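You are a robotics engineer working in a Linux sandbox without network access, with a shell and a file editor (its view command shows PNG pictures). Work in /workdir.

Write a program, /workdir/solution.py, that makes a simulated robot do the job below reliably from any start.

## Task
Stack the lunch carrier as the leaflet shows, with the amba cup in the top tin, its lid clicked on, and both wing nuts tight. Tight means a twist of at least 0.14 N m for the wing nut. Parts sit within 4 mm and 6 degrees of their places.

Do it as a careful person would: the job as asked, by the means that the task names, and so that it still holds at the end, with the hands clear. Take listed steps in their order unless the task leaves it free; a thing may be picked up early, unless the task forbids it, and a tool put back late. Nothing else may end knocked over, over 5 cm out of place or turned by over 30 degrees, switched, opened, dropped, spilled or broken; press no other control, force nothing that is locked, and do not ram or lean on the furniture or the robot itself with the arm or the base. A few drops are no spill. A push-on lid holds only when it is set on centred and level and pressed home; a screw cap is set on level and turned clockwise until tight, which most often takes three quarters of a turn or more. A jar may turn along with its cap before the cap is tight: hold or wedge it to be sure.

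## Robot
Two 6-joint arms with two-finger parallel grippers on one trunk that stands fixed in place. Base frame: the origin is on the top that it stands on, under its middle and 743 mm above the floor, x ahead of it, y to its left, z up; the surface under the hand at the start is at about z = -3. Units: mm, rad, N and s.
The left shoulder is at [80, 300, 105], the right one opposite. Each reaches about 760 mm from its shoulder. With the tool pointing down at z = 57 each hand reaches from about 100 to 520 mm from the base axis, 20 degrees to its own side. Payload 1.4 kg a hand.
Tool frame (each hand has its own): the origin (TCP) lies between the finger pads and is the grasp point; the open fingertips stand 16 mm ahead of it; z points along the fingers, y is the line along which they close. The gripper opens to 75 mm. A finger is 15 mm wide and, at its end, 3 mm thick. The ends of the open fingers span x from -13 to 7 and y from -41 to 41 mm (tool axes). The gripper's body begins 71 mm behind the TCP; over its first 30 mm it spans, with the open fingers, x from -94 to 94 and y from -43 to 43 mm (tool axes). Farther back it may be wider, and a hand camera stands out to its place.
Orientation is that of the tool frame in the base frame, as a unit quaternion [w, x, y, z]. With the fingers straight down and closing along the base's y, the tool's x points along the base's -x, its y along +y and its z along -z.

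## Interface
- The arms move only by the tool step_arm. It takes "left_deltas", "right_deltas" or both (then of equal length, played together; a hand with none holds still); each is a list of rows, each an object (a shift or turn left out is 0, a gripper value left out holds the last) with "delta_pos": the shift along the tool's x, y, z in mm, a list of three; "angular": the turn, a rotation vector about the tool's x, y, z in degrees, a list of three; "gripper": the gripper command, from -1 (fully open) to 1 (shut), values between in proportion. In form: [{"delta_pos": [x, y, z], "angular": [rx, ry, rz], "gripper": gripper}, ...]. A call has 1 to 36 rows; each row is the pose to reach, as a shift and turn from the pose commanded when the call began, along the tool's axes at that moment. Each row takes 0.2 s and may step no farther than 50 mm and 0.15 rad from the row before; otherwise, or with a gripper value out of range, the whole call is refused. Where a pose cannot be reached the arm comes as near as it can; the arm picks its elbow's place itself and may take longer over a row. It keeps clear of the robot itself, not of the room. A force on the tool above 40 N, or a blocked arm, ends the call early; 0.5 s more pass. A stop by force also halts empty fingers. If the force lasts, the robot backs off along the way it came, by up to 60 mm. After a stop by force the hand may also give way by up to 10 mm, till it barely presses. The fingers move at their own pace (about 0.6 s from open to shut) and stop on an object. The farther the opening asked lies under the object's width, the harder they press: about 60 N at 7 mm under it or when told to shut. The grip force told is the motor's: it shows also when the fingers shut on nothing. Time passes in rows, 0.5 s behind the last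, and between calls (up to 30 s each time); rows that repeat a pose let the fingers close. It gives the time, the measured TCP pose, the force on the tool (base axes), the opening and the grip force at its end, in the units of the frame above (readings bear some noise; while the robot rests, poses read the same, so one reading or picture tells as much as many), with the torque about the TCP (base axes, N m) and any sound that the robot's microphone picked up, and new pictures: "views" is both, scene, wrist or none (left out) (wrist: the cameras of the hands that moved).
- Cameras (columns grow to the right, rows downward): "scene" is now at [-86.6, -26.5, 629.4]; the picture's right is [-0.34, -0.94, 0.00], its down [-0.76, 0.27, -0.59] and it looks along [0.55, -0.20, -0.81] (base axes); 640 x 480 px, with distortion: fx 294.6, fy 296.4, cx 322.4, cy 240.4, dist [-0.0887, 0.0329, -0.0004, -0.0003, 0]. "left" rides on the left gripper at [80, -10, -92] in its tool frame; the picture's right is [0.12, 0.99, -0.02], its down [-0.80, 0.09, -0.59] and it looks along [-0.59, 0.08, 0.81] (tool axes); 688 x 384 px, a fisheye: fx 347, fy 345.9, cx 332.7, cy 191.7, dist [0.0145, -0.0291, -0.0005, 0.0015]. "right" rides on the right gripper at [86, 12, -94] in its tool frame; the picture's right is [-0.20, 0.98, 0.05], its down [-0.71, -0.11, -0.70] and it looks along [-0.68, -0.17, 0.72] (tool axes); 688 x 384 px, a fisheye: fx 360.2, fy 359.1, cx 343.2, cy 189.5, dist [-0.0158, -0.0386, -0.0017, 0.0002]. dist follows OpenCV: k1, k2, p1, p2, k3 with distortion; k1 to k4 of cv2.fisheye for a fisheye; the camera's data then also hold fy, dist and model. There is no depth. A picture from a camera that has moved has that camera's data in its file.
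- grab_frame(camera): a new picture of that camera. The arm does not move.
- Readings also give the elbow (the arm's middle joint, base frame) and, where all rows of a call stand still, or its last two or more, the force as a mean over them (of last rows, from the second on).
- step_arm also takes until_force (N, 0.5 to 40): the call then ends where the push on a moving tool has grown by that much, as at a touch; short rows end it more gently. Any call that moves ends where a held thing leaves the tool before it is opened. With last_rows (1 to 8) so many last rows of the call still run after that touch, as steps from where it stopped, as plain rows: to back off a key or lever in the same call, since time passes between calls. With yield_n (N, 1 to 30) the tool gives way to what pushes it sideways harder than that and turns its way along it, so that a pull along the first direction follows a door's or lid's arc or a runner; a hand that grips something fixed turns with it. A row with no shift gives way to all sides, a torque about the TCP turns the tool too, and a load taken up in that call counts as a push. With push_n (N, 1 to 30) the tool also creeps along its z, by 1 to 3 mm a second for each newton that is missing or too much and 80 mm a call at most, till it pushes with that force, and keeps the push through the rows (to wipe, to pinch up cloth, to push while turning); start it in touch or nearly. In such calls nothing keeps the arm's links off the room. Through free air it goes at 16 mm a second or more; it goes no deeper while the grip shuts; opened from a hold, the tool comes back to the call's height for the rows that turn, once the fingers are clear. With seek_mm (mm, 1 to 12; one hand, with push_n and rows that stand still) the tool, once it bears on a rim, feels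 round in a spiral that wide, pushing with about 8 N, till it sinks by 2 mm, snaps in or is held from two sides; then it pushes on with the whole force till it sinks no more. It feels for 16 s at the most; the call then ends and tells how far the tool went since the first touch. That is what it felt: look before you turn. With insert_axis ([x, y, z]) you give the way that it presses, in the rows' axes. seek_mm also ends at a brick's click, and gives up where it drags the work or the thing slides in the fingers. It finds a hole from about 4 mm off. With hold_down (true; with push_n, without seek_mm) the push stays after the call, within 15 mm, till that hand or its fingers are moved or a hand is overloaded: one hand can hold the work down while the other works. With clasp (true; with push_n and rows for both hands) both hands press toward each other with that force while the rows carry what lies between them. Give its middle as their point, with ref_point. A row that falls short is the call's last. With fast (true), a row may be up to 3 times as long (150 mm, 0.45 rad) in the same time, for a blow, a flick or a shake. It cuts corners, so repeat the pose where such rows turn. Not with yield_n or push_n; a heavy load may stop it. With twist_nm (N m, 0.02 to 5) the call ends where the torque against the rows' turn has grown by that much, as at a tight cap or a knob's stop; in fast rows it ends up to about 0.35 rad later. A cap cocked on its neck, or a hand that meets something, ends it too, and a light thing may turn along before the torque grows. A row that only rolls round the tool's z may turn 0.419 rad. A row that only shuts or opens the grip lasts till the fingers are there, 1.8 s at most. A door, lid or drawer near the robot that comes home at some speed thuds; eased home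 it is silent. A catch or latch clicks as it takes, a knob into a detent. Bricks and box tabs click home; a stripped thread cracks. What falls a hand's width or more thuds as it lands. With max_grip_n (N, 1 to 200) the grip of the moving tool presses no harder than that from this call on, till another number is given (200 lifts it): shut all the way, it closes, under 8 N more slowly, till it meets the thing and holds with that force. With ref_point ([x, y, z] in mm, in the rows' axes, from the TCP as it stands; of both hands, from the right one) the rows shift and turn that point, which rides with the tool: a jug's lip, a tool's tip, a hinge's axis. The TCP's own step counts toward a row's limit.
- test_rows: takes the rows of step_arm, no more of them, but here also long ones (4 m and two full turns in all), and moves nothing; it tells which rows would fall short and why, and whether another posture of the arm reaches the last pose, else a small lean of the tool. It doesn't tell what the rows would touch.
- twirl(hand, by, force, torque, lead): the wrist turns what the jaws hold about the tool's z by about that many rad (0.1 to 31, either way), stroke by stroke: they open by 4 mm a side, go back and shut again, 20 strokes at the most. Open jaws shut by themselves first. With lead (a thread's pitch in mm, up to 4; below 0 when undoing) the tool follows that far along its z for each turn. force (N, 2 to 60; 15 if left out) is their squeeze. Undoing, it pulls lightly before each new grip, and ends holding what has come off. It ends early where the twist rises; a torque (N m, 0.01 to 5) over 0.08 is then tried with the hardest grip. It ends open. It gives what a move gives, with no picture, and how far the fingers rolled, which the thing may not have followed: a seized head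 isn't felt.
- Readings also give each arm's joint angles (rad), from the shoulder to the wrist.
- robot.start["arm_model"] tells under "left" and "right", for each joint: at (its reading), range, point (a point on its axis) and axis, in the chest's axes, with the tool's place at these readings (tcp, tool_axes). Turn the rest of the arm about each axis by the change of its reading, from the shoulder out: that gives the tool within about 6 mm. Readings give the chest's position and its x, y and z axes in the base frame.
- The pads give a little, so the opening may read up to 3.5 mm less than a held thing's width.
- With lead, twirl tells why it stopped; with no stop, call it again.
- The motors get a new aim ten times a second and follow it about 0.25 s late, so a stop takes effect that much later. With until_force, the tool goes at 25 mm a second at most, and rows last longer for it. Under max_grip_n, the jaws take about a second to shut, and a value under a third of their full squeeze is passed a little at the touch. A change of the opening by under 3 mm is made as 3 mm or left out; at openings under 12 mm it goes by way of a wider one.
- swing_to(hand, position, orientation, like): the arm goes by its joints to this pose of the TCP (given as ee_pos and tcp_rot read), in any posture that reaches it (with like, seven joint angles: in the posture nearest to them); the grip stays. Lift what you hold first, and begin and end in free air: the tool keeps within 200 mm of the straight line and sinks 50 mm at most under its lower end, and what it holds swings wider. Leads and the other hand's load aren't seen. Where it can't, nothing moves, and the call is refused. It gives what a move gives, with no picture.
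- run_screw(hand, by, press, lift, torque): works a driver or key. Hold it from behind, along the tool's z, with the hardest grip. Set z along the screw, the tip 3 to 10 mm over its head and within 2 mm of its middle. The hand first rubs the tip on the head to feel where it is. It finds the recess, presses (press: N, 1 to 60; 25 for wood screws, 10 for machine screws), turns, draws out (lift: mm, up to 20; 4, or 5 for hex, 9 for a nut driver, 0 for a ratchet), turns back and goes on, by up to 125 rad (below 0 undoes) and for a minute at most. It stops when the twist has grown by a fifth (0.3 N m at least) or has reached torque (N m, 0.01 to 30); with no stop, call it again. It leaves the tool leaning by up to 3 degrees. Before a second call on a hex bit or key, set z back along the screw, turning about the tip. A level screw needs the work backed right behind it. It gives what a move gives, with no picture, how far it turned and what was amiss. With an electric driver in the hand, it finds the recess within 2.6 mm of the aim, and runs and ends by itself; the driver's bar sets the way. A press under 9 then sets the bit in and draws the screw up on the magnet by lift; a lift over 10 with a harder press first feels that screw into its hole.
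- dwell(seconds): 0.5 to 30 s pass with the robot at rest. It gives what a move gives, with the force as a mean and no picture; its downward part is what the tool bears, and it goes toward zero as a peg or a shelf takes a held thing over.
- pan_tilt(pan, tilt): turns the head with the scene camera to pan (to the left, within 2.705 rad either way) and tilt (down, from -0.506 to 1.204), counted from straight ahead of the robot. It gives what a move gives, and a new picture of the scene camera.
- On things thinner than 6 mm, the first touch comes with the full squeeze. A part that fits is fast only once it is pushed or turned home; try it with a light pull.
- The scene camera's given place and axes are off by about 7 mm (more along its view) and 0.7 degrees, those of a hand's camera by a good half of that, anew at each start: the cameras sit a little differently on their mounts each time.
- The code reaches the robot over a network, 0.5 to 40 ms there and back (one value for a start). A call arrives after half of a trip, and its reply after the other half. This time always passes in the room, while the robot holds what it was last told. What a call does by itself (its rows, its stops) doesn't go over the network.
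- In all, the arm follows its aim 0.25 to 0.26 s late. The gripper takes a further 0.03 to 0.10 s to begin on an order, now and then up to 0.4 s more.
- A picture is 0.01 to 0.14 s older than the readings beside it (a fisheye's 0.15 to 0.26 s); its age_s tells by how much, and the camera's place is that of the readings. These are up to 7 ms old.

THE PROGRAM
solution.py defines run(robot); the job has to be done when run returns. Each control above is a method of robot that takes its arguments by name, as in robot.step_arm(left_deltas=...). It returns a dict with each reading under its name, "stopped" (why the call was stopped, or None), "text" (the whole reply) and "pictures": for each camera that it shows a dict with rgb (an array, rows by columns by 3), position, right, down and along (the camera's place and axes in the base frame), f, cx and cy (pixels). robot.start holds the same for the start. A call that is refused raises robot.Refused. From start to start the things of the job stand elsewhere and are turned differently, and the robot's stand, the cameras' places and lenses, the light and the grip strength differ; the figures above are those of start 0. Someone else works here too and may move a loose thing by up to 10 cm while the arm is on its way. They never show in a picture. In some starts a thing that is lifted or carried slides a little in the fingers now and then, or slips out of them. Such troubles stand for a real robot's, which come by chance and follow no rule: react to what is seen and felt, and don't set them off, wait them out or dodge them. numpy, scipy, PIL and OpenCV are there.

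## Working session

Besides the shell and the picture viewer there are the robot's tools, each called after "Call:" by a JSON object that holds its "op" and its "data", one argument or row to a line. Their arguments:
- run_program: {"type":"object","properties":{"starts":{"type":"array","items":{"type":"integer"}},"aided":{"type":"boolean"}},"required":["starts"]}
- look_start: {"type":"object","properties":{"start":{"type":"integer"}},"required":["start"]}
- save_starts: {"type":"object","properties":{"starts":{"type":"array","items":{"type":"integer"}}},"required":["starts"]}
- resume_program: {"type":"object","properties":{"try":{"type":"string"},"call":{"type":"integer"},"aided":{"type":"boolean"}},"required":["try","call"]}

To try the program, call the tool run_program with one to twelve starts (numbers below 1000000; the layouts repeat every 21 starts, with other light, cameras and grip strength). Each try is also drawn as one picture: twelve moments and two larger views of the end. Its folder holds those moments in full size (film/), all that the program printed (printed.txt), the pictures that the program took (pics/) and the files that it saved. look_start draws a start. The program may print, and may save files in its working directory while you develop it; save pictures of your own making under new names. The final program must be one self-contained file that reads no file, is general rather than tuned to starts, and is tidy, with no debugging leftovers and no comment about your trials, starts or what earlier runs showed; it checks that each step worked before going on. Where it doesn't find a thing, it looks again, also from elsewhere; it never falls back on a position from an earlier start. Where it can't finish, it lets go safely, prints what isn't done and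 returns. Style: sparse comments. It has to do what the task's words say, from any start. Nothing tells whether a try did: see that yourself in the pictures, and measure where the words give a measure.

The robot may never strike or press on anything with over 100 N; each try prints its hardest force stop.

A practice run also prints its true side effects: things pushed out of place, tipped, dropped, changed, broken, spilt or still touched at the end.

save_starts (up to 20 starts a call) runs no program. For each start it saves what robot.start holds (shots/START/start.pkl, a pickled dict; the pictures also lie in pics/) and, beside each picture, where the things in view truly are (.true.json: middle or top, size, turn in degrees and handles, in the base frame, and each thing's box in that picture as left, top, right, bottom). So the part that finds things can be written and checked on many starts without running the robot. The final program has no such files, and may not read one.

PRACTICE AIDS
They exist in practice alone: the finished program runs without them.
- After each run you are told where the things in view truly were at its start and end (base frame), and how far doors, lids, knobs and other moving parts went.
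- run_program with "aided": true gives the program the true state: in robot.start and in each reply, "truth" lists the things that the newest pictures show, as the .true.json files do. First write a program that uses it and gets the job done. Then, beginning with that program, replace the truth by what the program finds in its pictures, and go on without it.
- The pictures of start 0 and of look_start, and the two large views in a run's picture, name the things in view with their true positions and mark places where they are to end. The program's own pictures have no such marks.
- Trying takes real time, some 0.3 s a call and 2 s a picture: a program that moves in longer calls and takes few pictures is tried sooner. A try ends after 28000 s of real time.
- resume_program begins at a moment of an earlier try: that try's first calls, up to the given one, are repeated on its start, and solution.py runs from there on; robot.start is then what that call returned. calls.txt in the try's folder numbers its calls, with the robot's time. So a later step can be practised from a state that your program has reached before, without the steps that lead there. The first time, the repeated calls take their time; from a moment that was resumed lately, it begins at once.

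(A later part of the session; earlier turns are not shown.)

```bash
cd /workdir; cat src/5_plan* src/6_rig* src/7_grips*
```

```text
# Room to move

OPEN = 75.0
MUST_STAY_LEVEL = TINS + ("cup", "frame")


class Trouble(Exception):
    """A step that did not go as planned."""


class Lost(Trouble):
    """A part that is not where it was thought to be."""


def balls(a, b, count, radius):
    return np.c_[np.linspace(a, b, count), np.full(count, radius)]


FINGER = np.vstack([balls((7 - r, r, z), (max(z - 21, -85) + r, r, z), count, r) for z, r, count in (
    (14.5, 1.5, 3), (9, 2, 3), (2, 2.7, 3), (-8, 3.7, 4), (-20, 5, 4), (-33, 7.3, 4), (-47, 10, 4), (-60, 12, 4))])
PALM = np.vstack([balls((-80, y, -80), (-4, y, -80), 5, 12) for y in (-31, 0, 31)] + [
    balls((-84, 0, -100), (-44, 0, -100), 2, 16), balls((-44, 0, -110), (-44, 0, -185), 4, 34)])
LIMBS = (balls((0, 0, 70), (0, 0, 264), 5, 48), balls((10, 0, 45), (245, 0, 60), 6, 46),
         balls((28, 0, -30), (60, 0, -74), 2, 36))
TRUNK = np.vstack([balls((-62, 0, 20), (-90, 0, 620), 12, 70), balls((0, 0, 105), (0, 0, 155), 2, (50, 63))]
                  + [balls((60, y, 10), (60, y, 105), 2, 66) for y in (300, -300)]
                  + [balls((x, y - 75, -5), (x, y + 75, -5), 5, 40) for x in (45, 75) for y in (300, -300)])


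class Space:
    WIDEST_BOARD = 445

    def __init__(self, world):
        self.world, self.board, self.rng = world, None, np.random.default_rng(0)
        self.sides = -640.0, 640.0

    def widen(self):
        """Other work may stand beyond the stretch of table on which the parts lie."""
        across = np.array([self.world.pose(name)[1, 3] for name in self.world.parent])
        self.sides = min([self.sides[0], *(across - 110)]), max([self.sides[1], *(across + 110)])

    def hand_balls(self, hand, gap):
        mount = self.world.mount[hand]
        camera = apply(mount, (0, 0, -13))
        fingers = [(FINGER + (0, gap / 2, 0, 0)) * (1, s, 1, 1) for s in (1, -1)]
        out = np.vstack([*fingers, PALM, balls((-10, 0, -120), camera, 6, 9), [*camera, 21]])
        out[:, 3] += 0.03 * norm(out[:, :3] - 16 * UP)
        return out

    def arm_balls(self, hand, q, gap=None):
        frames = self.world.stand(hand) @ links(hand, q + self.world.joint_error(hand, q))
        groups = [*zip(frames, LIMBS), (frames[-1], self.hand_balls(hand, self.world.gap[hand] if gap is None else gap))]
        return (np.concatenate([apply(frame, group[:, :3]) for frame, group in groups], -2),
                np.concatenate([group[:, 3] for _, group in groups]), frames[-1])

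    def distance(self, points, skip=(), moved=None, table=True):
        """From points to the nearest part or piece of furniture; moved gives other poses for parts."""
        world, flat = self.world, points.reshape(-1, 3)
        x, y, z = flat.T
        beyond = np.maximum(np.min([y - self.sides[0], self.sides[1] - y], 0), z - 300)
        far = np.minimum(np.min([z - world.table + (4 if table else 100), 790 - x, beyond], 0), 100)
        for name in world.parent.keys() - set(skip):
            local = apply(inv(moved[name] if moved and name in moved else world.pose(name)), flat) / world.scale
            shell = PARTS[name].shell
            near = np.nonzero(((local > shell.min(0) - 90) & (local < shell.max(0) + 90)).all(-1))[0]
            far[near] = np.minimum(far[near], PARTS[name].distance(local[near]) * world.scale)
        if self.board:
            place, half = self.board
            x, y, z = apply(inv(place), flat).T
            far = np.minimum(far, np.max([np.abs(x) - half, (0.59 * z - y) / 1.16 - 8, y - 205, z - 290], 0))
        return far.reshape(points.shape[:-1])

    def clearance(self, hand, q, gap=None, skip=(), moved=None, cargo=True, other=None):
        """The least gap round the arm and its load, for each posture; other: where the other arm will be."""
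        world, name = self.world, self.world.held(hand)
        points, radii, tool = self.arm_balls(hand, q, gap)
        if name and cargo:
            shell = apply(tool @ world.relative(name, hand), PARTS[name].shell * world.scale)
            points, radii = np.concatenate([points, shell], -2), np.r_[radii, np.ones(shell.shape[-2])]
        far = self.distance(points, (*skip, name), moved)
        partner = OTHER[hand]
        beside, size, _ = self.arm_balls(partner, np.reshape(world.q[partner] if other is None else other, (-1, 6)))
        big = size > 9
        robot = np.vstack([np.c_[beside[:, big].reshape(-1, 3), np.tile(size[big] + 20, len(beside))], TRUNK])
        squares = (points ** 2).sum(-1)[..., None] + (robot[:, :3] ** 2).sum(-1) - 2 * points @ robot[:, :3].T
        body = (np.sqrt(np.abs(squares)) - robot[:, 3]).min(-1)
        body[..., :3] = 100
        return (np.minimum(far, body) - radii).min(-1)

    def fits(self, hand, tools, room=0.12, **options):
        """Clearance at each tool pose; very low where the joints have no room."""
        q = self.world.joints(hand, tools)
        ok = joint_room(q) > room
        out = np.full(ok.shape, -1e3)
        if ok.any():
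            out[ok] = np.concatenate([self.clearance(hand, part, **options)
                                      for part in np.array_split(q[ok], ok.sum() // 200 + 1)])
        return out

    def find_board(self):
        """Fit the leaflet's foot line; its ends may be hidden, but no part lies under it."""
        points = self.world.board_points[:, :2]
        if len(points) < 20:
            return
        a, b = points[self.rng.integers(len(points), size=(2, 300))]
        across = (b - a)[:, ::-1] * (1, -1) / (norm(b - a)[:, None] + 1e-9)
        inside = (np.abs(((points - a[:, None]) * across[:, None]).sum(-1)) < 12) & (norm(b - a) > 40)[:, None]
        points = points[inside[inside.sum(-1).argmax()]]
        if len(points) < 20:
            return
        middle = points.mean(0)
        back = np.linalg.svd(points - middle, full_matrices=False)[2][1]
        place = pose((*middle, self.world.table), rot(2, bearing(back * np.sign(back @ middle)) - np.pi / 2))
        low, high = np.percentile((points - middle) @ place[:2, 0], (0.5, 99.5))
        hidden = max(self.WIDEST_BOARD - (high - low), 0) + 8
        x, y, _ = apply(inv(place), np.reshape([self.world.pose(name)[:3, 3] for name in self.world.parent], (-1, 3))).T
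        low, high = (end + s * np.clip(np.min(s * (x - end) - 45, where=(y > 0) & (s * x > 0), initial=hidden), 5, hidden)
                     for end, s in ((low, -1), (high, 1)))
        self.board = place @ pose(((low + high) / 2, 0, 0)), (high - low) / 2

    def route(self, hand, goal, gap=None, margin=22):
        """The legs of a way to the goal, as postures: trees grow from both ends until they meet."""
        world, name, rng = self.world, self.world.held(hand), self.rng
        ends = np.array([world.q[hand], goal])
        if joint_room(goal) < 0:
            raise Trouble("out of reach")
        gap = max(world.gap[hand], gap or 0)
        least, tools = self.clearance(hand, ends, gap) - 2, world.tool(hand, ends)
        level = name in MUST_STAY_LEVEL
        room = min(0.06, joint_room(ends).min() - 0.01)

        def free(q):
            gone = norm(apply(fk(hand, q)[:, None] - fk(hand, ends), PALM[::4, :3] * (1, 3, 1) + 80 * UP)).max(-1)
            need = np.minimum(margin, (least + gone / 9).min(-1))
            ok = joint_room(q) > room
            if ok.any():
                ok[ok] = self.clearance(hand, q[ok], gap) >= need[ok]
            return ok

        def line(a, b):
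            q = np.linspace(a, b, int(np.abs(a - b).max() / 0.03) + 3)
            if not level:
                return q
            path = fk(hand, q)
            up = path[:, 2, :3]
            return ik(hand, path @ pose(r=turn(np.cross(np.linspace(up[0], up[-1], len(q)), up))))

        def grow(tree, target):
            branch = min(tree, key=lambda path: norm((path[-1] - target) * (2, 2, 2, 1, 1, 0.6)) * rng.uniform(1, 3))
            postures = line(branch[-1], target)
            ok = free(postures)
            if ok.all() or ok.argmin() > 2:
                tree.append(branch + [target if ok.all() else postures[ok.argmin() * 3 // 4]])
            return ok.all()

        def targets():
            yield ends[0]
            for lift in (25, 50, 100, 180):
                yield from world.joints(hand, raised(lift) @ tools[::-1])
            for reach in (0.4, 0.7, 1, 1, 1.5, 1.5):
                size = reach * rng.random((500, 1))
                step = size * rng.normal(size=(500, 6)) * spread(130, (0, 0, 1) if level else (0.5, 0.5, 1))
                step[:, 2] += 100 * size[:, 0]
                swing = pose(arm_base(hand)) @ spun(size[:, 0] * rng.normal(size=500)) @ pose(-arm_base(hand))
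                tries = world.joints(hand, swing @ shifted(tools[rng.integers(2, size=500)], step))
                yield from tries[free(tries)][:50]

        trees = [[ends[0]]], [[ends[1]]]
        for count, target in enumerate(targets()):
            if joint_room(target) > room:
                grow(trees[count % 2], target)
                if grow(trees[1 - count % 2], trees[count % 2][-1][-1]):
                    break
        else:
            if margin > 10:
                return self.route(hand, goal, gap, 10)
            raise Trouble("no free way for the %s arm" % hand)
        corners = trees[0][-1] + trees[1][-1][::-1]
        path, legs = np.vstack([line(a, b) for a, b in zip(corners, corners[1:])]), []
        while len(path) > 1:
            far = next((i for i in range(len(path) - 1, 4, -4) if free(line(path[0], path[i])).all()), 0)
            legs.append(line(path[0], path[far]) if far else path[:5])
            path = path[far or 4:]
        return legs

    def viewpoint(self, hand, points, distance, elevation=(0.5, 1.2), across=None, other=None):
        """A tool pose from which the hand's camera sees the points, if possible at right angles to across."""
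        world, rng, count = self.world, self.rng, 20000
        points = np.reshape(points, (-1, 3))
        far = distance * rng.uniform(1, 1.5, count) ** 2
        axes = aim(rng.uniform(-np.pi, np.pi, count), np.pi / 2 - rng.uniform(*elevation, count))
        eyes = pose(points.mean(0) - axes[..., 2] * far[:, None], axes @ rot(2, rng.uniform(-np.pi, np.pi, count))
                    @ rot(0, rng.uniform(-0.32, -0.08, count)) @ rot(1, rng.uniform(-0.3, 0.3, count)))
        tools = eyes @ inv(world.camera(hand)) @ world.pose(hand)
        q = world.joints(hand, tools)
        cost = 2 * far / distance + 0.3 * norm(q - world.q[hand])
        if across is not None:
            cost += 3 * (axes[..., 2] @ across / norm(across)) ** 2
        cost += 20 * (~world.lens[hand].shows(apply(inv(eyes), points), 50)).mean(-1)
        within, best = np.nonzero(joint_room(q) > 0.12)[0], []
        for batch in np.array_split(within[np.argsort(cost[within])], 12):
            best += [*batch[self.fits(hand, tools[batch], gap=OPEN, other=other) > 20]]
            if len(best) > 40:
                break
        if not best:
            raise Trouble("no place to look from")
        partner = OTHER[hand]
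        screens, size, _ = self.arm_balls(partner, world.q[partner] if other is None else np.reshape(other, (-1, 6))[0])
        rays = eyes[best, None, None, :3, 3] + np.linspace(0.1, 0.85, 16)[:, None] * (
            points[:, None] - eyes[best, None, None, :3, 3])
        gaps, nearest = cKDTree(screens).query(rays)
        hidden = ((gaps < size[nearest] + 3) | (self.distance(rays, (world.held(partner),)) < 0)).any(-1)
        return tools[best[np.argmin(cost[best] + 5 * hidden.mean(-1))]]

# Moving the arms

def parked(hand):
    return pose((250, 480 * SIDE[hand], 230), aim(0.75 * SIDE[hand], 0.6))


class Rig:
    FRICTION = np.array([4, 13, 14, 14, 13, 12]) * 1e-3
    STIFFNESS = np.array([80, 80, 80, 40, 10, 10.0])
    JUMP = np.array([2.5, 3.5, 2.5, 2.2, 2.2, 3]) * 1e-3
    SUBSETS = (np.arange(64)[:, None] >> np.arange(6)) & 1

    def __init__(self, robot):
        self.robot, self.world, self.reply = robot, World(robot.start), robot.start
        self.space = Space(self.world)
        self.command = {hand: fk(hand, self.world.q[hand]) for hand in SIDE}
        self.lead = {hand: np.outer((-1, 1), self.FRICTION) for hand in SIDE}
        self.sounds = ""

    def note(self, reply):
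        self.reply = reply
        self.world.read(reply)
        self.sounds += "".join(line for line in reply["text"].splitlines() if line.startswith("heard"))
        return reply

    def heard(self, *words):
        return any(word in self.sounds for word in words)

    def look(self, *cameras):
        """Take pictures; tells how much of each part they showed."""
        views = [self.world.see(camera, self.robot.grab_frame(camera=camera)["pictures"][camera]) for camera in cameras]
        return {name: sum(view[name] for view in views) for name in PARTS}

    def gaze(self, pan, tilt):
        reply = self.robot.pan_tilt(pan=float(np.clip(pan, -2.7, 2.7)), tilt=float(np.clip(tilt, 0.3, 1.2)))
        return self.world.see("scene", self.note(reply)["pictures"]["scene"])

    def face(self, point):
        way = point - self.world.head[:3, 3]
        return self.gaze(bearing(way), np.arctan2(-way[2], norm(way[:2])))

    def anchor(self, hand):
        """Command the pose outright, as rows count from the commanded pose and that cannot be read."""
        tool = raised(10) @ fk(hand, self.world.q[hand])
        orientation = np.roll(Rotation.from_matrix(tool[:3, :3]).as_quat(), 1)
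        self.note(self.robot.swing_to(hand=hand, position=tool[:3, 3].tolist(), orientation=orientation.tolist()))
        self.command[hand] = tool

    def sag(self, hand, q):
        return gravity(hand, q, self.world.load(hand))[1] / self.STIFFNESS

    def send(self, hand, postures, gap=None, **options):
        tools = [self.command[hand]]
        if np.isnan(postures).any():
            raise Trouble("out of reach")
        for tool in fk(hand, np.clip(postures, JOINT_LOW + 0.01, JOINT_HIGH - 0.01)):
            tools += [*straight(tools[-1], tool, 48, 0.145)]
        for first in range(1, len(tools), 36):
            part = np.array(tools[first:first + 36])
            steps = step_between(pose(), inv(self.command[hand]) @ part)
            rows = [{"delta_pos": s[:3].tolist(), "angular": np.degrees(s[3:]).tolist()} for s in steps]
            if gap is not None:
                rows[0]["gripper"] = float(np.clip(1 - 2 * gap / OPEN, -1, 1))
            reply = self.note(self.robot.step_arm(**{hand + "_deltas": rows}, **options))
            self.command[hand] = part[-1]
            if reply["stopped"] or "out of reach" in reply["text"]:
                self.command[hand] = fk(hand, self.world.q[hand])
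                if not options.keys() & {"until_force", "twist_nm"}:
                    raise Trouble(reply["stopped"] or "the %s arm fell short" % hand)
                break
        return self.reply

    def follow(self, hand, postures, rest=2, learn=False, **options):
        """Pass through these readings, commanding each joint ahead by what its friction takes."""
        start, lead = self.world.q[hand], self.lead[hand]
        way, reached = np.zeros(postures.shape), start
        for i, posture in enumerate(postures):
            way[i] = np.sign(posture - reached) * (np.abs(posture - reached) > 0.0015)
            reached = np.where(way[i] != 0, posture, reached)
        commands = postures - self.sag(hand, postures) + lead.mean(0) + way * (lead[1] - lead[0]) / 2
        reply = self.send(hand, np.vstack([commands] + [commands[-1]] * rest), **options)
        if learn and not reply["stopped"]:
            short = np.clip(postures[-1] - self.world.q[hand], -0.012, 0.012)
            stuck = np.abs(self.world.q[hand] - start) < 0.3 * np.abs(postures[-1] - start)
            short = np.where(stuck & (way[-1] != 0), way[-1] * np.maximum(np.abs(short), 0.004), short)
            lead += short * np.where(way[-1] == [[-1], [1]], 0.6, 0.25 * (way[-1] != 0))
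        return reply

    def past_slack(self, hand, postures):
        """The readings that bring the links where these would without the gears' play."""
        world = self.world
        steps = postures - world.q[hand]
        play = np.maximum(world.x[world.slot[hand, "play"]], 0)
        return postures + play * (world.slack[hand] * np.abs(np.clip(steps / 0.002, -1, 1)) + np.clip(steps / 0.002, -1, 1))

    def slide(self, hand, tool, mm=12, rad=0.07, learn=False, **options):
        postures = self.world.joints(hand, straight(self.world.pose(hand), tool, mm, rad))
        if joint_room(postures).min() < -0.02:
            raise Trouble("out of reach")
        return self.follow(hand, self.past_slack(hand, postures), learn=learn, **options)

    def nudge(self, hand, step, point, tolerance, **options):
        """Make a small step about the point with as few joints as will do, since each one moves by jerks."""
        q = self.world.q[hand]
        jac, wish = self.world.jacobian(hand, point) / tolerance[:, None], step / tolerance
        used = jac * self.SUBSETS[:, None]
        moves = np.linalg.solve(used.swapaxes(1, 2) @ used + 100 * np.eye(6), (wish @ used)[..., None])[..., 0]
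        cost = norm(wish - moves @ jac.T) ** 2 + self.SUBSETS @ (norm(jac.T) * self.JUMP) ** 2
        move = moves[1 + cost[1:].argmin()]
        move = np.sign(move) * np.maximum(np.abs(move), 0.002)
        return self.follow(hand, self.past_slack(hand, q + move[None]), learn=True, **options)

    def push(self, hand, force):
        """Bear on what the fingertips touch, by commanding each joint beyond it as far as its stiffness needs."""
        q = self.world.q[hand]
        torques = jacobian(hand, q, apply(fk(hand, q), 16 * UP))[:3].T @ force / 1e3
        goal = q + torques / self.STIFFNESS + np.tanh(torques / self.STIFFNESS / 0.02) * self.FRICTION
        return self.send(hand, np.vstack([np.linspace(ik(hand, self.command[hand]), goal, 4)[1:], goal, goal]))

    def travel(self, hand, tool, gap=None, rest=3, **options):
        pace, postures = 0.7 if self.world.held(hand) else 1.0, []
        for leg in self.space.route(hand, self.world.joints(hand, tool), gap, **options):
            tools = fk(hand, leg)
            steps = step_between(tools[:-1], tools[1:])
            rows = np.max([norm(steps[:, :3]) / 42, norm(steps[:, 3:]) / 0.13,
                           np.abs(np.diff(leg, axis=0)).max(-1) / 0.16], 0).cumsum() / pace
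            marks = np.r_[np.arange(1, rows[-1] - 0.5), max(rows[-1] - 0.3, rows[-1] / 2), rows[-1]]
            postures += zip(*(np.interp(marks, np.r_[0, rows], joint) for joint in leg.T))
        return self.follow(hand, np.array(postures), rest, gap=gap)

    def jaws(self, hand, gap, **options):
        self.send(hand, ik(hand, self.command[hand])[None].repeat(2, 0), gap, **options)
        return self.world.gap[hand]

    def withdraw(self, hand, direction, distance=40):
        """Go straight that way, as far as the joints allow."""
        tool = self.world.pose(hand)
        path = straight(tool, pose(direction * max(distance, 0)) @ tool, 5, 1)
        count = np.argmin([*(joint_room(self.world.joints(hand, path)) > 0), False])
        if count:
            self.slide(hand, path[count - 1])

    def park(self, hand):
        if norm((parked(hand) - self.world.pose(hand))[:3, 3]) > 40:
            self.travel(hand, parked(hand), rest=1)

    def park_both(self):
        with suppress(Trouble):
            self.park("left")
        self.park("right")
        self.park("left")

# Grips

BEST_GRIP = 33
SWEET_SPOT = np.array([320.0, 0.0])


class Grip:
    """Tool poses on a part, as (way of holding, turn by which the part looks the same)."""

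    def __init__(self, ways, turns, width, spare, force, seat_turns=None):
        self.place, self.axes, self.depth, self.cost = (np.array(column, float) for column in zip(*ways))
        self.turns, self.seat_turns = (spun(np.arange(n) * 2 * np.pi / n) for n in (turns, seat_turns or turns))
        self.width, self.spare, self.force = width, spare, force

    def tools(self, scale, seated=False):
        return (self.seat_turns if seated else self.turns) @ (pose(self.place * scale, self.axes) @ raised(-self.depth))[:, None]


def round_grip(z, width, force):
    ways = [((0, 0, z), aim(0, lean), 11, 4 * abs(lean - 0.35)) for lean in np.arange(0.0, 0.85, 0.1)]
    return Grip(ways, 24, width, 18, force)


TIN_GRIP = Grip([(rot(2, side * angle) @ (0, side * TIN_RADIUS, 42), aim(side * angle, lean), 10, 6 * abs(lean - 0.5))
                 for side in (1, -1) for angle in np.arange(-1.0, 1.05, 0.2) for lean in np.arange(0.35, 1.05, 0.13)],
                2, 3, 22, 200)
NUT_GRIP = Grip([((0, 0, WING_Z), rot(0, -np.pi / 2) @ aim(heading, lean), 12.5, 3 * abs(lean))
                 for heading in (np.pi / 2, -np.pi / 2) for lean in np.arange(-0.6, 0.75, 0.1)], 1, 32, 16, 40, 36)
GRIPS = {
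    "frame": Grip([((ROD_X, 0, z), aim(heading, lean), 4, abs(lean - 1.2) + z / 100) for z in (85, 130, 175)
                   for heading in (1.3, 1.6, 1.9, -1.3, -1.6, -1.9) for lean in (1.05, 1.2, 1.35)], 2, 5.6, 34, 200),
    **dict.fromkeys(TINS, TIN_GRIP), **dict.fromkeys(NUTS, NUT_GRIP),
    "cup": round_grip(20, 42, 25), "cap": round_grip(7.5, 49, 20), "lid": round_grip(23, 25, 200),
    "handle": Grip([((0, 0, GRIP_Z), aim(np.pi / 2, lean), 6, 3 * abs(lean - 0.6))
                    for lean in np.arange(0.2, 1.0, 0.1)], 2, 16, 24, 200),
}


Seat = namedtuple("Seat", "base x z entry")
SEATS = {  # on which part each one ends, where, and the height at which it first meets its guide
    **{name: Seat("frame", 0, PLATE_TOP + i * TIN_PITCH, ROD_TOP - EAR_Z + EAR_HALF) for i, name in enumerate(TINS)},
    "cup": Seat("cream", 0, 7, 14), "cap": Seat("cup", 0, 21, 27), "lid": Seat("cream", 0, 41, 46),
    "handle": Seat("frame", 0, 203, ROD_TOP),
    NUTS[0]: Seat("frame", ROD_X, 214.5, ROD_TOP), NUTS[1]: Seat("frame", -ROD_X, 214.5, ROD_TOP),
}
```

```bash
cd /workdir; cat src/8_handling* ; echo; cat dev/e8.py
```

```text
# Finding, taking and setting down

class Handler:
    def __init__(self, robot):
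        self.rig = Rig(robot)
        self.world, self.space = self.rig.world, self.rig.space
        self.setbacks = 0

    def sweep(self, pans=(-1.15, -0.4, 0.4, 1.15), tilt=0.95):
        """Look over the table with the head; tells how well each part was seen at best."""
        views = [self.rig.gaze(pan, tilt) for pan in pans]
        self.space.find_board()
        self.space.widen()
        return {name: max(view[name] for view in views) for name in PARTS}

    def survey(self):
        self.sweep()
        for hand in SIDE:
            self.rig.anchor(hand)
            self.rig.look(hand)
        self.rig.park_both()
        self.sweep()

    def inspect(self, point, distance):
        hand = "left" if point[1] > 0 else "right"
        self.rig.park(OTHER[hand])
        self.rig.travel(hand, self.space.viewpoint(hand, point, distance, (0.9, 1.45)), OPEN)
        return self.rig.look(hand)

    def search(self, name):
        """Find a loose part anew: with the head, else with the hands from where it was last seen outward."""
        world = self.world
        last = world.pose(name)[:2, 3] if name in world.parent else np.array([300.0, 0.0])
        self.rig.park_both()
        world.forget(name)
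        if self.sweep(np.linspace(-1.3, 1.3, 5) + self.space.rng.uniform(-0.2, 0.2))[name] > 1.5:
            return
        spots = np.mgrid[130:600:190, -600:601:200].reshape(2, -1).T
        spots = [last, *spots[np.argsort(norm(spots - last))]]
        for _ in range(40):
            if not spots:
                break
            guess = world.pose(name)[:2, 3] if name in world.parent else None
            with suppress(Trouble):
                if guess is None:
                    self.inspect(np.r_[spots.pop(0), world.table], 280)
                elif self.inspect(np.r_[guess, world.table], 200)[name] > 1.2:
                    return
            if guess is not None:
                world.forget(name)
        raise Trouble("the %s is nowhere to be seen" % name)

    def opening(self, name):
        return GRIPS[name].width * self.world.scale + GRIPS[name].spare

    def holds(self, name, hand):
        width = GRIPS[name].width * self.world.scale
        return max(width - 6, 0.7) < self.world.gap[hand] < width + 4

    def grip_scores(self, name, hand, place, lifts=(0, 50), seated=False):
        """How good each grip is with the part at this place; below zero where it will not do."""
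        tools = place @ GRIPS[name].tools(self.world.scale, seated)
        away = ik(OTHER[hand], parked(OTHER[hand]))
        clear = self.space.fits(hand, tools, gap=self.opening(name), moved={name: place}, other=away)
        room = np.min([joint_room(self.world.joints(hand, raised(lift) @ tools)) for lift in lifts], 0)
        score = BEST_GRIP + np.minimum(clear - 6, 0) + 25 * np.minimum(room - 0.25, 0) - GRIPS[name].cost[:, None]
        return np.where((clear > 0) & (room > 0.1), score, -1e3)

    def lift_for(self, name):
        """How far the part has to rise to come free."""
        if self.world.parent[name] == "table":
            return 50.0
        return (SEATS[name].entry - SEATS[name].z) * self.world.scale + 20

    def take_scores(self, name, hand):
        """The scores where the part lies, shuffled a little after setbacks so that other grips get their turn."""
        scores = self.grip_scores(name, hand, self.world.pose(name), (0, self.lift_for(name)))
        return scores - 2 * self.setbacks * self.space.rng.random(scores.shape)

    def close_in(self, hand, target, cameras):
        rig, world = self.rig, self.world
        rig.slide(hand, target(), 5, learn=True)
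        for _ in range(4):
            rig.look(*cameras)
            step = step_between(world.pose(hand) @ raised(12), target() @ raised(12))
            if norm(step[:3]) < 1.8:
                break
            rig.nudge(hand, step, apply(world.pose(hand), 12 * UP), spread(1, 0.03))

    def approach(self, name, hand, tool, distance):
        """From where to come to a grip: along the fingers, which keeps the part in view, or else more from above."""
        ways = np.linspace(-tool[:3, 2], UP, 4)
        path = pose(np.multiply.outer((0.3 * distance, 0.6 * distance, distance), ways)) @ tool
        return ways[np.minimum(self.space.fits(hand, path, 0.03, gap=self.opening(name)).min(0), 8).argmax()]

    def pick(self, name, hand, grip):
        rig, world = self.rig, self.world
        planned, lift, loose = world.pose(name) @ grip, self.lift_for(name), world.parent[name] == "table"

        def target():
            tools = world.pose(name) @ GRIPS[name].turns @ grip
            return tools[norm(step_between(planned, tools)[:, 3:]).argmin()]

        rig.park(OTHER[hand])
        way = self.approach(name, hand, planned, min(lift, 50))
        rig.travel(hand, pose(min(lift, 50) * way) @ planned, self.opening(name))
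        world.doubt(name, on_table(4, 0.05))
        for height in (22, 10, 0):
            seen, change = rig.look(hand)[name], step_between(planned, target())
            if seen < 0.6 and height == 22:
                raise (Lost if loose else Trouble)("the %s is not to be seen" % name)
            if norm(change[:3]) > 25 or norm(change[3:]) > 0.35:
                raise Trouble("the %s lies otherwise than expected" % name)
            if height:
                rig.slide(hand, pose(height * way) @ target())
        self.close_in(hand, target, (hand,))
        rig.jaws(hand, 0, max_grip_n=GRIPS[name].force)
        if not self.holds(name, hand):
            rig.jaws(hand, self.opening(name))
            world.doubt(name, on_table(8, 0.3))
            raise Trouble("the fingers missed the %s" % name)
        world.attach(name, hand, spread(3, 0.06))
        rig.look(hand)
        rig.slide(hand, raised(lift) @ world.pose(hand))
        world.doubt(name, spread(1, 0.03))
        rig.look(hand)
        self.check_hold(name, hand)

    def check_hold(self, name, hand):
        if not self.holds(name, hand):
            raise Trouble("the %s slipped" % name)

    def best_turn(self, name, hand, place, turns, lifts):
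        """The turn of the held part at which the arm has most room at this place."""
        tools = place @ turns @ self.world.relative(hand, name)
        room = np.min([joint_room(self.world.joints(hand, raised(lift) @ tools)) for lift in lifts], 0)
        away = ik(OTHER[hand], parked(OTHER[hand]))
        clear = self.space.fits(hand, tools, 0.03, gap=self.opening(name), cargo=False, other=away)
        score = np.minimum(clear, 12) + 40 * np.minimum(room, 0.3) - 1e3 * (room < 0.03)
        if score.max() < -3:
            raise Trouble("no room to set the %s down" % name)
        return turns[score.argmax()]

    def bring(self, name, hand, place, **options):
        return self.rig.slide(hand, place @ self.world.relative(hand, name), **options)

    def release(self, name, hand, parent):
        rig, world = self.rig, self.world
        world.attach(name, parent, spread(2, 0.03))
        rig.follow(hand, world.q[hand][None])
        rig.jaws(hand, self.opening(name) - 4)

    def set_down(self, name, hand, place):
        rig, world = self.rig, self.world
        place = place @ self.best_turn(name, hand, place, GRIPS[name].turns, (0, 50))
        rig.travel(hand, raised(50) @ place @ world.relative(hand, name))
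        for height in (10, -2):
            world.doubt(name, spread(1.5, 0.04))
            rig.look(hand)
            self.bring(name, hand, raised(height) @ place, mm=max(height, 4))
        self.release(name, hand, "table")
        world.settle(name, 4, 0.1)
        rig.withdraw(hand, -world.pose(hand)[:3, 2] if name == "frame" else UP)
        rig.look(hand)

    def free_places(self, name, centre, count):
        """Resting poses with room round them, at random but mostly near the centre."""
        world, rng, part = self.world, self.space.rng, PARTS[name]
        spots = centre + rng.normal(size=(1500, 2)) * np.linspace(20, 200, 1500)[:, None]
        places = pose(np.c_[spots, np.full(1500, world.table)], rot(2, rng.uniform(-np.pi, np.pi, 1500))) @ part.rest
        outline = apply(places, part.shell * world.scale) * (1, 1, 0) + (world.table + 8) * UP
        gaps = self.space.distance(outline, (name,), table=False).min(-1)
        bases = np.min([norm(spots - arm_base(hand)[:2]) for hand in SIDE], 0)
        return places[(gaps > 35) & (bases > 220) & (np.abs(spots - (330, 0)) < (190, 600)).all(-1)][:count]

    def shift(self, name, places, worth):
        """Carry the part to the best of the places that a hand can bring it to."""
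        take = {hand: self.take_scores(name, hand) for hand in SIDE}
        best = 0.0, None
        for i in np.argsort(worth)[::-1]:
            if worth[i] + 2 * BEST_GRIP < best[0]:
                break
            for hand in (hand for hand in SIDE if take[hand].max() > 0):
                scores = take[hand] + self.grip_scores(name, hand, places[i]).max(-1)[:, None] + worth[i]
                if scores.max() > best[0]:
                    best = scores.max(), (hand, np.unravel_index(scores.argmax(), scores.shape), places[i])
        if not best[1]:
            raise Lost("there is no way to move the %s" % name)
        hand, grip, place = best[1]
        self.pick(name, hand, GRIPS[name].tools(self.world.scale)[grip])
        self.set_down(name, hand, place)

    def stage(self, name, later):
        """Move the part to where a hand can take it in a way that suits its seat."""
        places = self.free_places(name, (300, self.world.pose(name)[1, 3] / 2), 60)
        worth = [max((self.grip_scores(name, hand, place).max(-1) + later[hand]).max() for hand in SIDE)
                 for place in places]
        self.shift(name, places, np.maximum(worth, 10 - norm(places[:, :2, 3] - (300, 0)) / 50))

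    def take(self, name, later):
        """Pick the part up, given each hand's scores at the seat for the ways of holding it. Tells the hand."""
        for _ in range(4):
            scores = np.array([self.take_scores(name, hand) + later[hand][:, None] for hand in SIDE])
            if scores.max() > 0:
                side, way, spin = np.unravel_index(scores.argmax(), scores.shape)
                hand = list(SIDE)[side]
                self.pick(name, hand, GRIPS[name].tools(self.world.scale)[way, spin])
                return hand
            self.stage(name, later)
        raise Trouble("no grip suits the %s" % name)

    def put_aside(self, name, hand):
        """Set a held part on the table, as near as there is room."""
        world = self.world
        places = self.free_places(name, world.pose(name)[:2, 3], 300)
        tools = places @ world.relative(hand, name)
        fits = [self.space.fits(hand, raised(lift) @ tools, gap=self.opening(name), cargo=False) for lift in (2, 50)]
        if np.min(fits, 0).max() < 0:
            raise Trouble("no room to put the %s aside" % name)
        self.set_down(name, hand, places[np.argmax(np.min(fits, 0) >= 0)])


from h import *
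def wind(self,name,hand,axis,angle):
    rig,w=self.rig,self.world;T0=w.pose(hand)
    def go(a,b,**k):
        tools=axis@spun(-np.linspace(a,b,int((b-a)/.1)+2)[1:])@inv(axis)@T0
        r=rig.follow(hand,w.joints(hand,tools),**k);got=-step_between(T0,w.pose(hand))[5]
        log('TELL %.2f lag %.0f'%(self.turned[name]+got,(b-got)*1e3),np.array(r[hand+'_moment'])*100,r[hand+'_contact_force'],(w.q[hand]-ik(hand,rig.command[hand]))*1e3,'gap',w.gap[hand]);return r,got
    done=0
    if not getattr(S,'hi',0) and (name=='nut' or self.turned[name]<29):
        r,done=go(0,angle,twist_nm=.08)
        if r['stopped']: S.stops=getattr(S,'stops',0)+1
    while done<angle-.04:
        r,got=go(done,done+.04);done+=.04
        if r[hand+'_moment'][2]>.24:
            S.hi=getattr(S,'hi',0)+1
            if S.hi%3==0: rig.look(OTHER[hand]);log('TRUE',true(name),true('frame'))
            if S.hi>20 or r[hand+'_moment'][2]>S.limit: S.hi=0;return True
        else: S.hi=0
    self.turned[name]+=done
    return False
Job.wind=wind
@guarded
def run(robot):
    S.oracle=1;job=begin(robot);w=job.world;start=int(S.tap.run.split('start')[1]);S.limit=(.35,.5,1.2)[start%3]
    job.survey()
    for text,name,action in job.steps():
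        S.focus=(name,'frame');job.persist(name,action);checkpoint(job);log('DONE',text,true(name),true('frame'));print('%s:%d/%d'%(name[:3],S.tap.n,job.setbacks),end=' ')
    job.recover()
```

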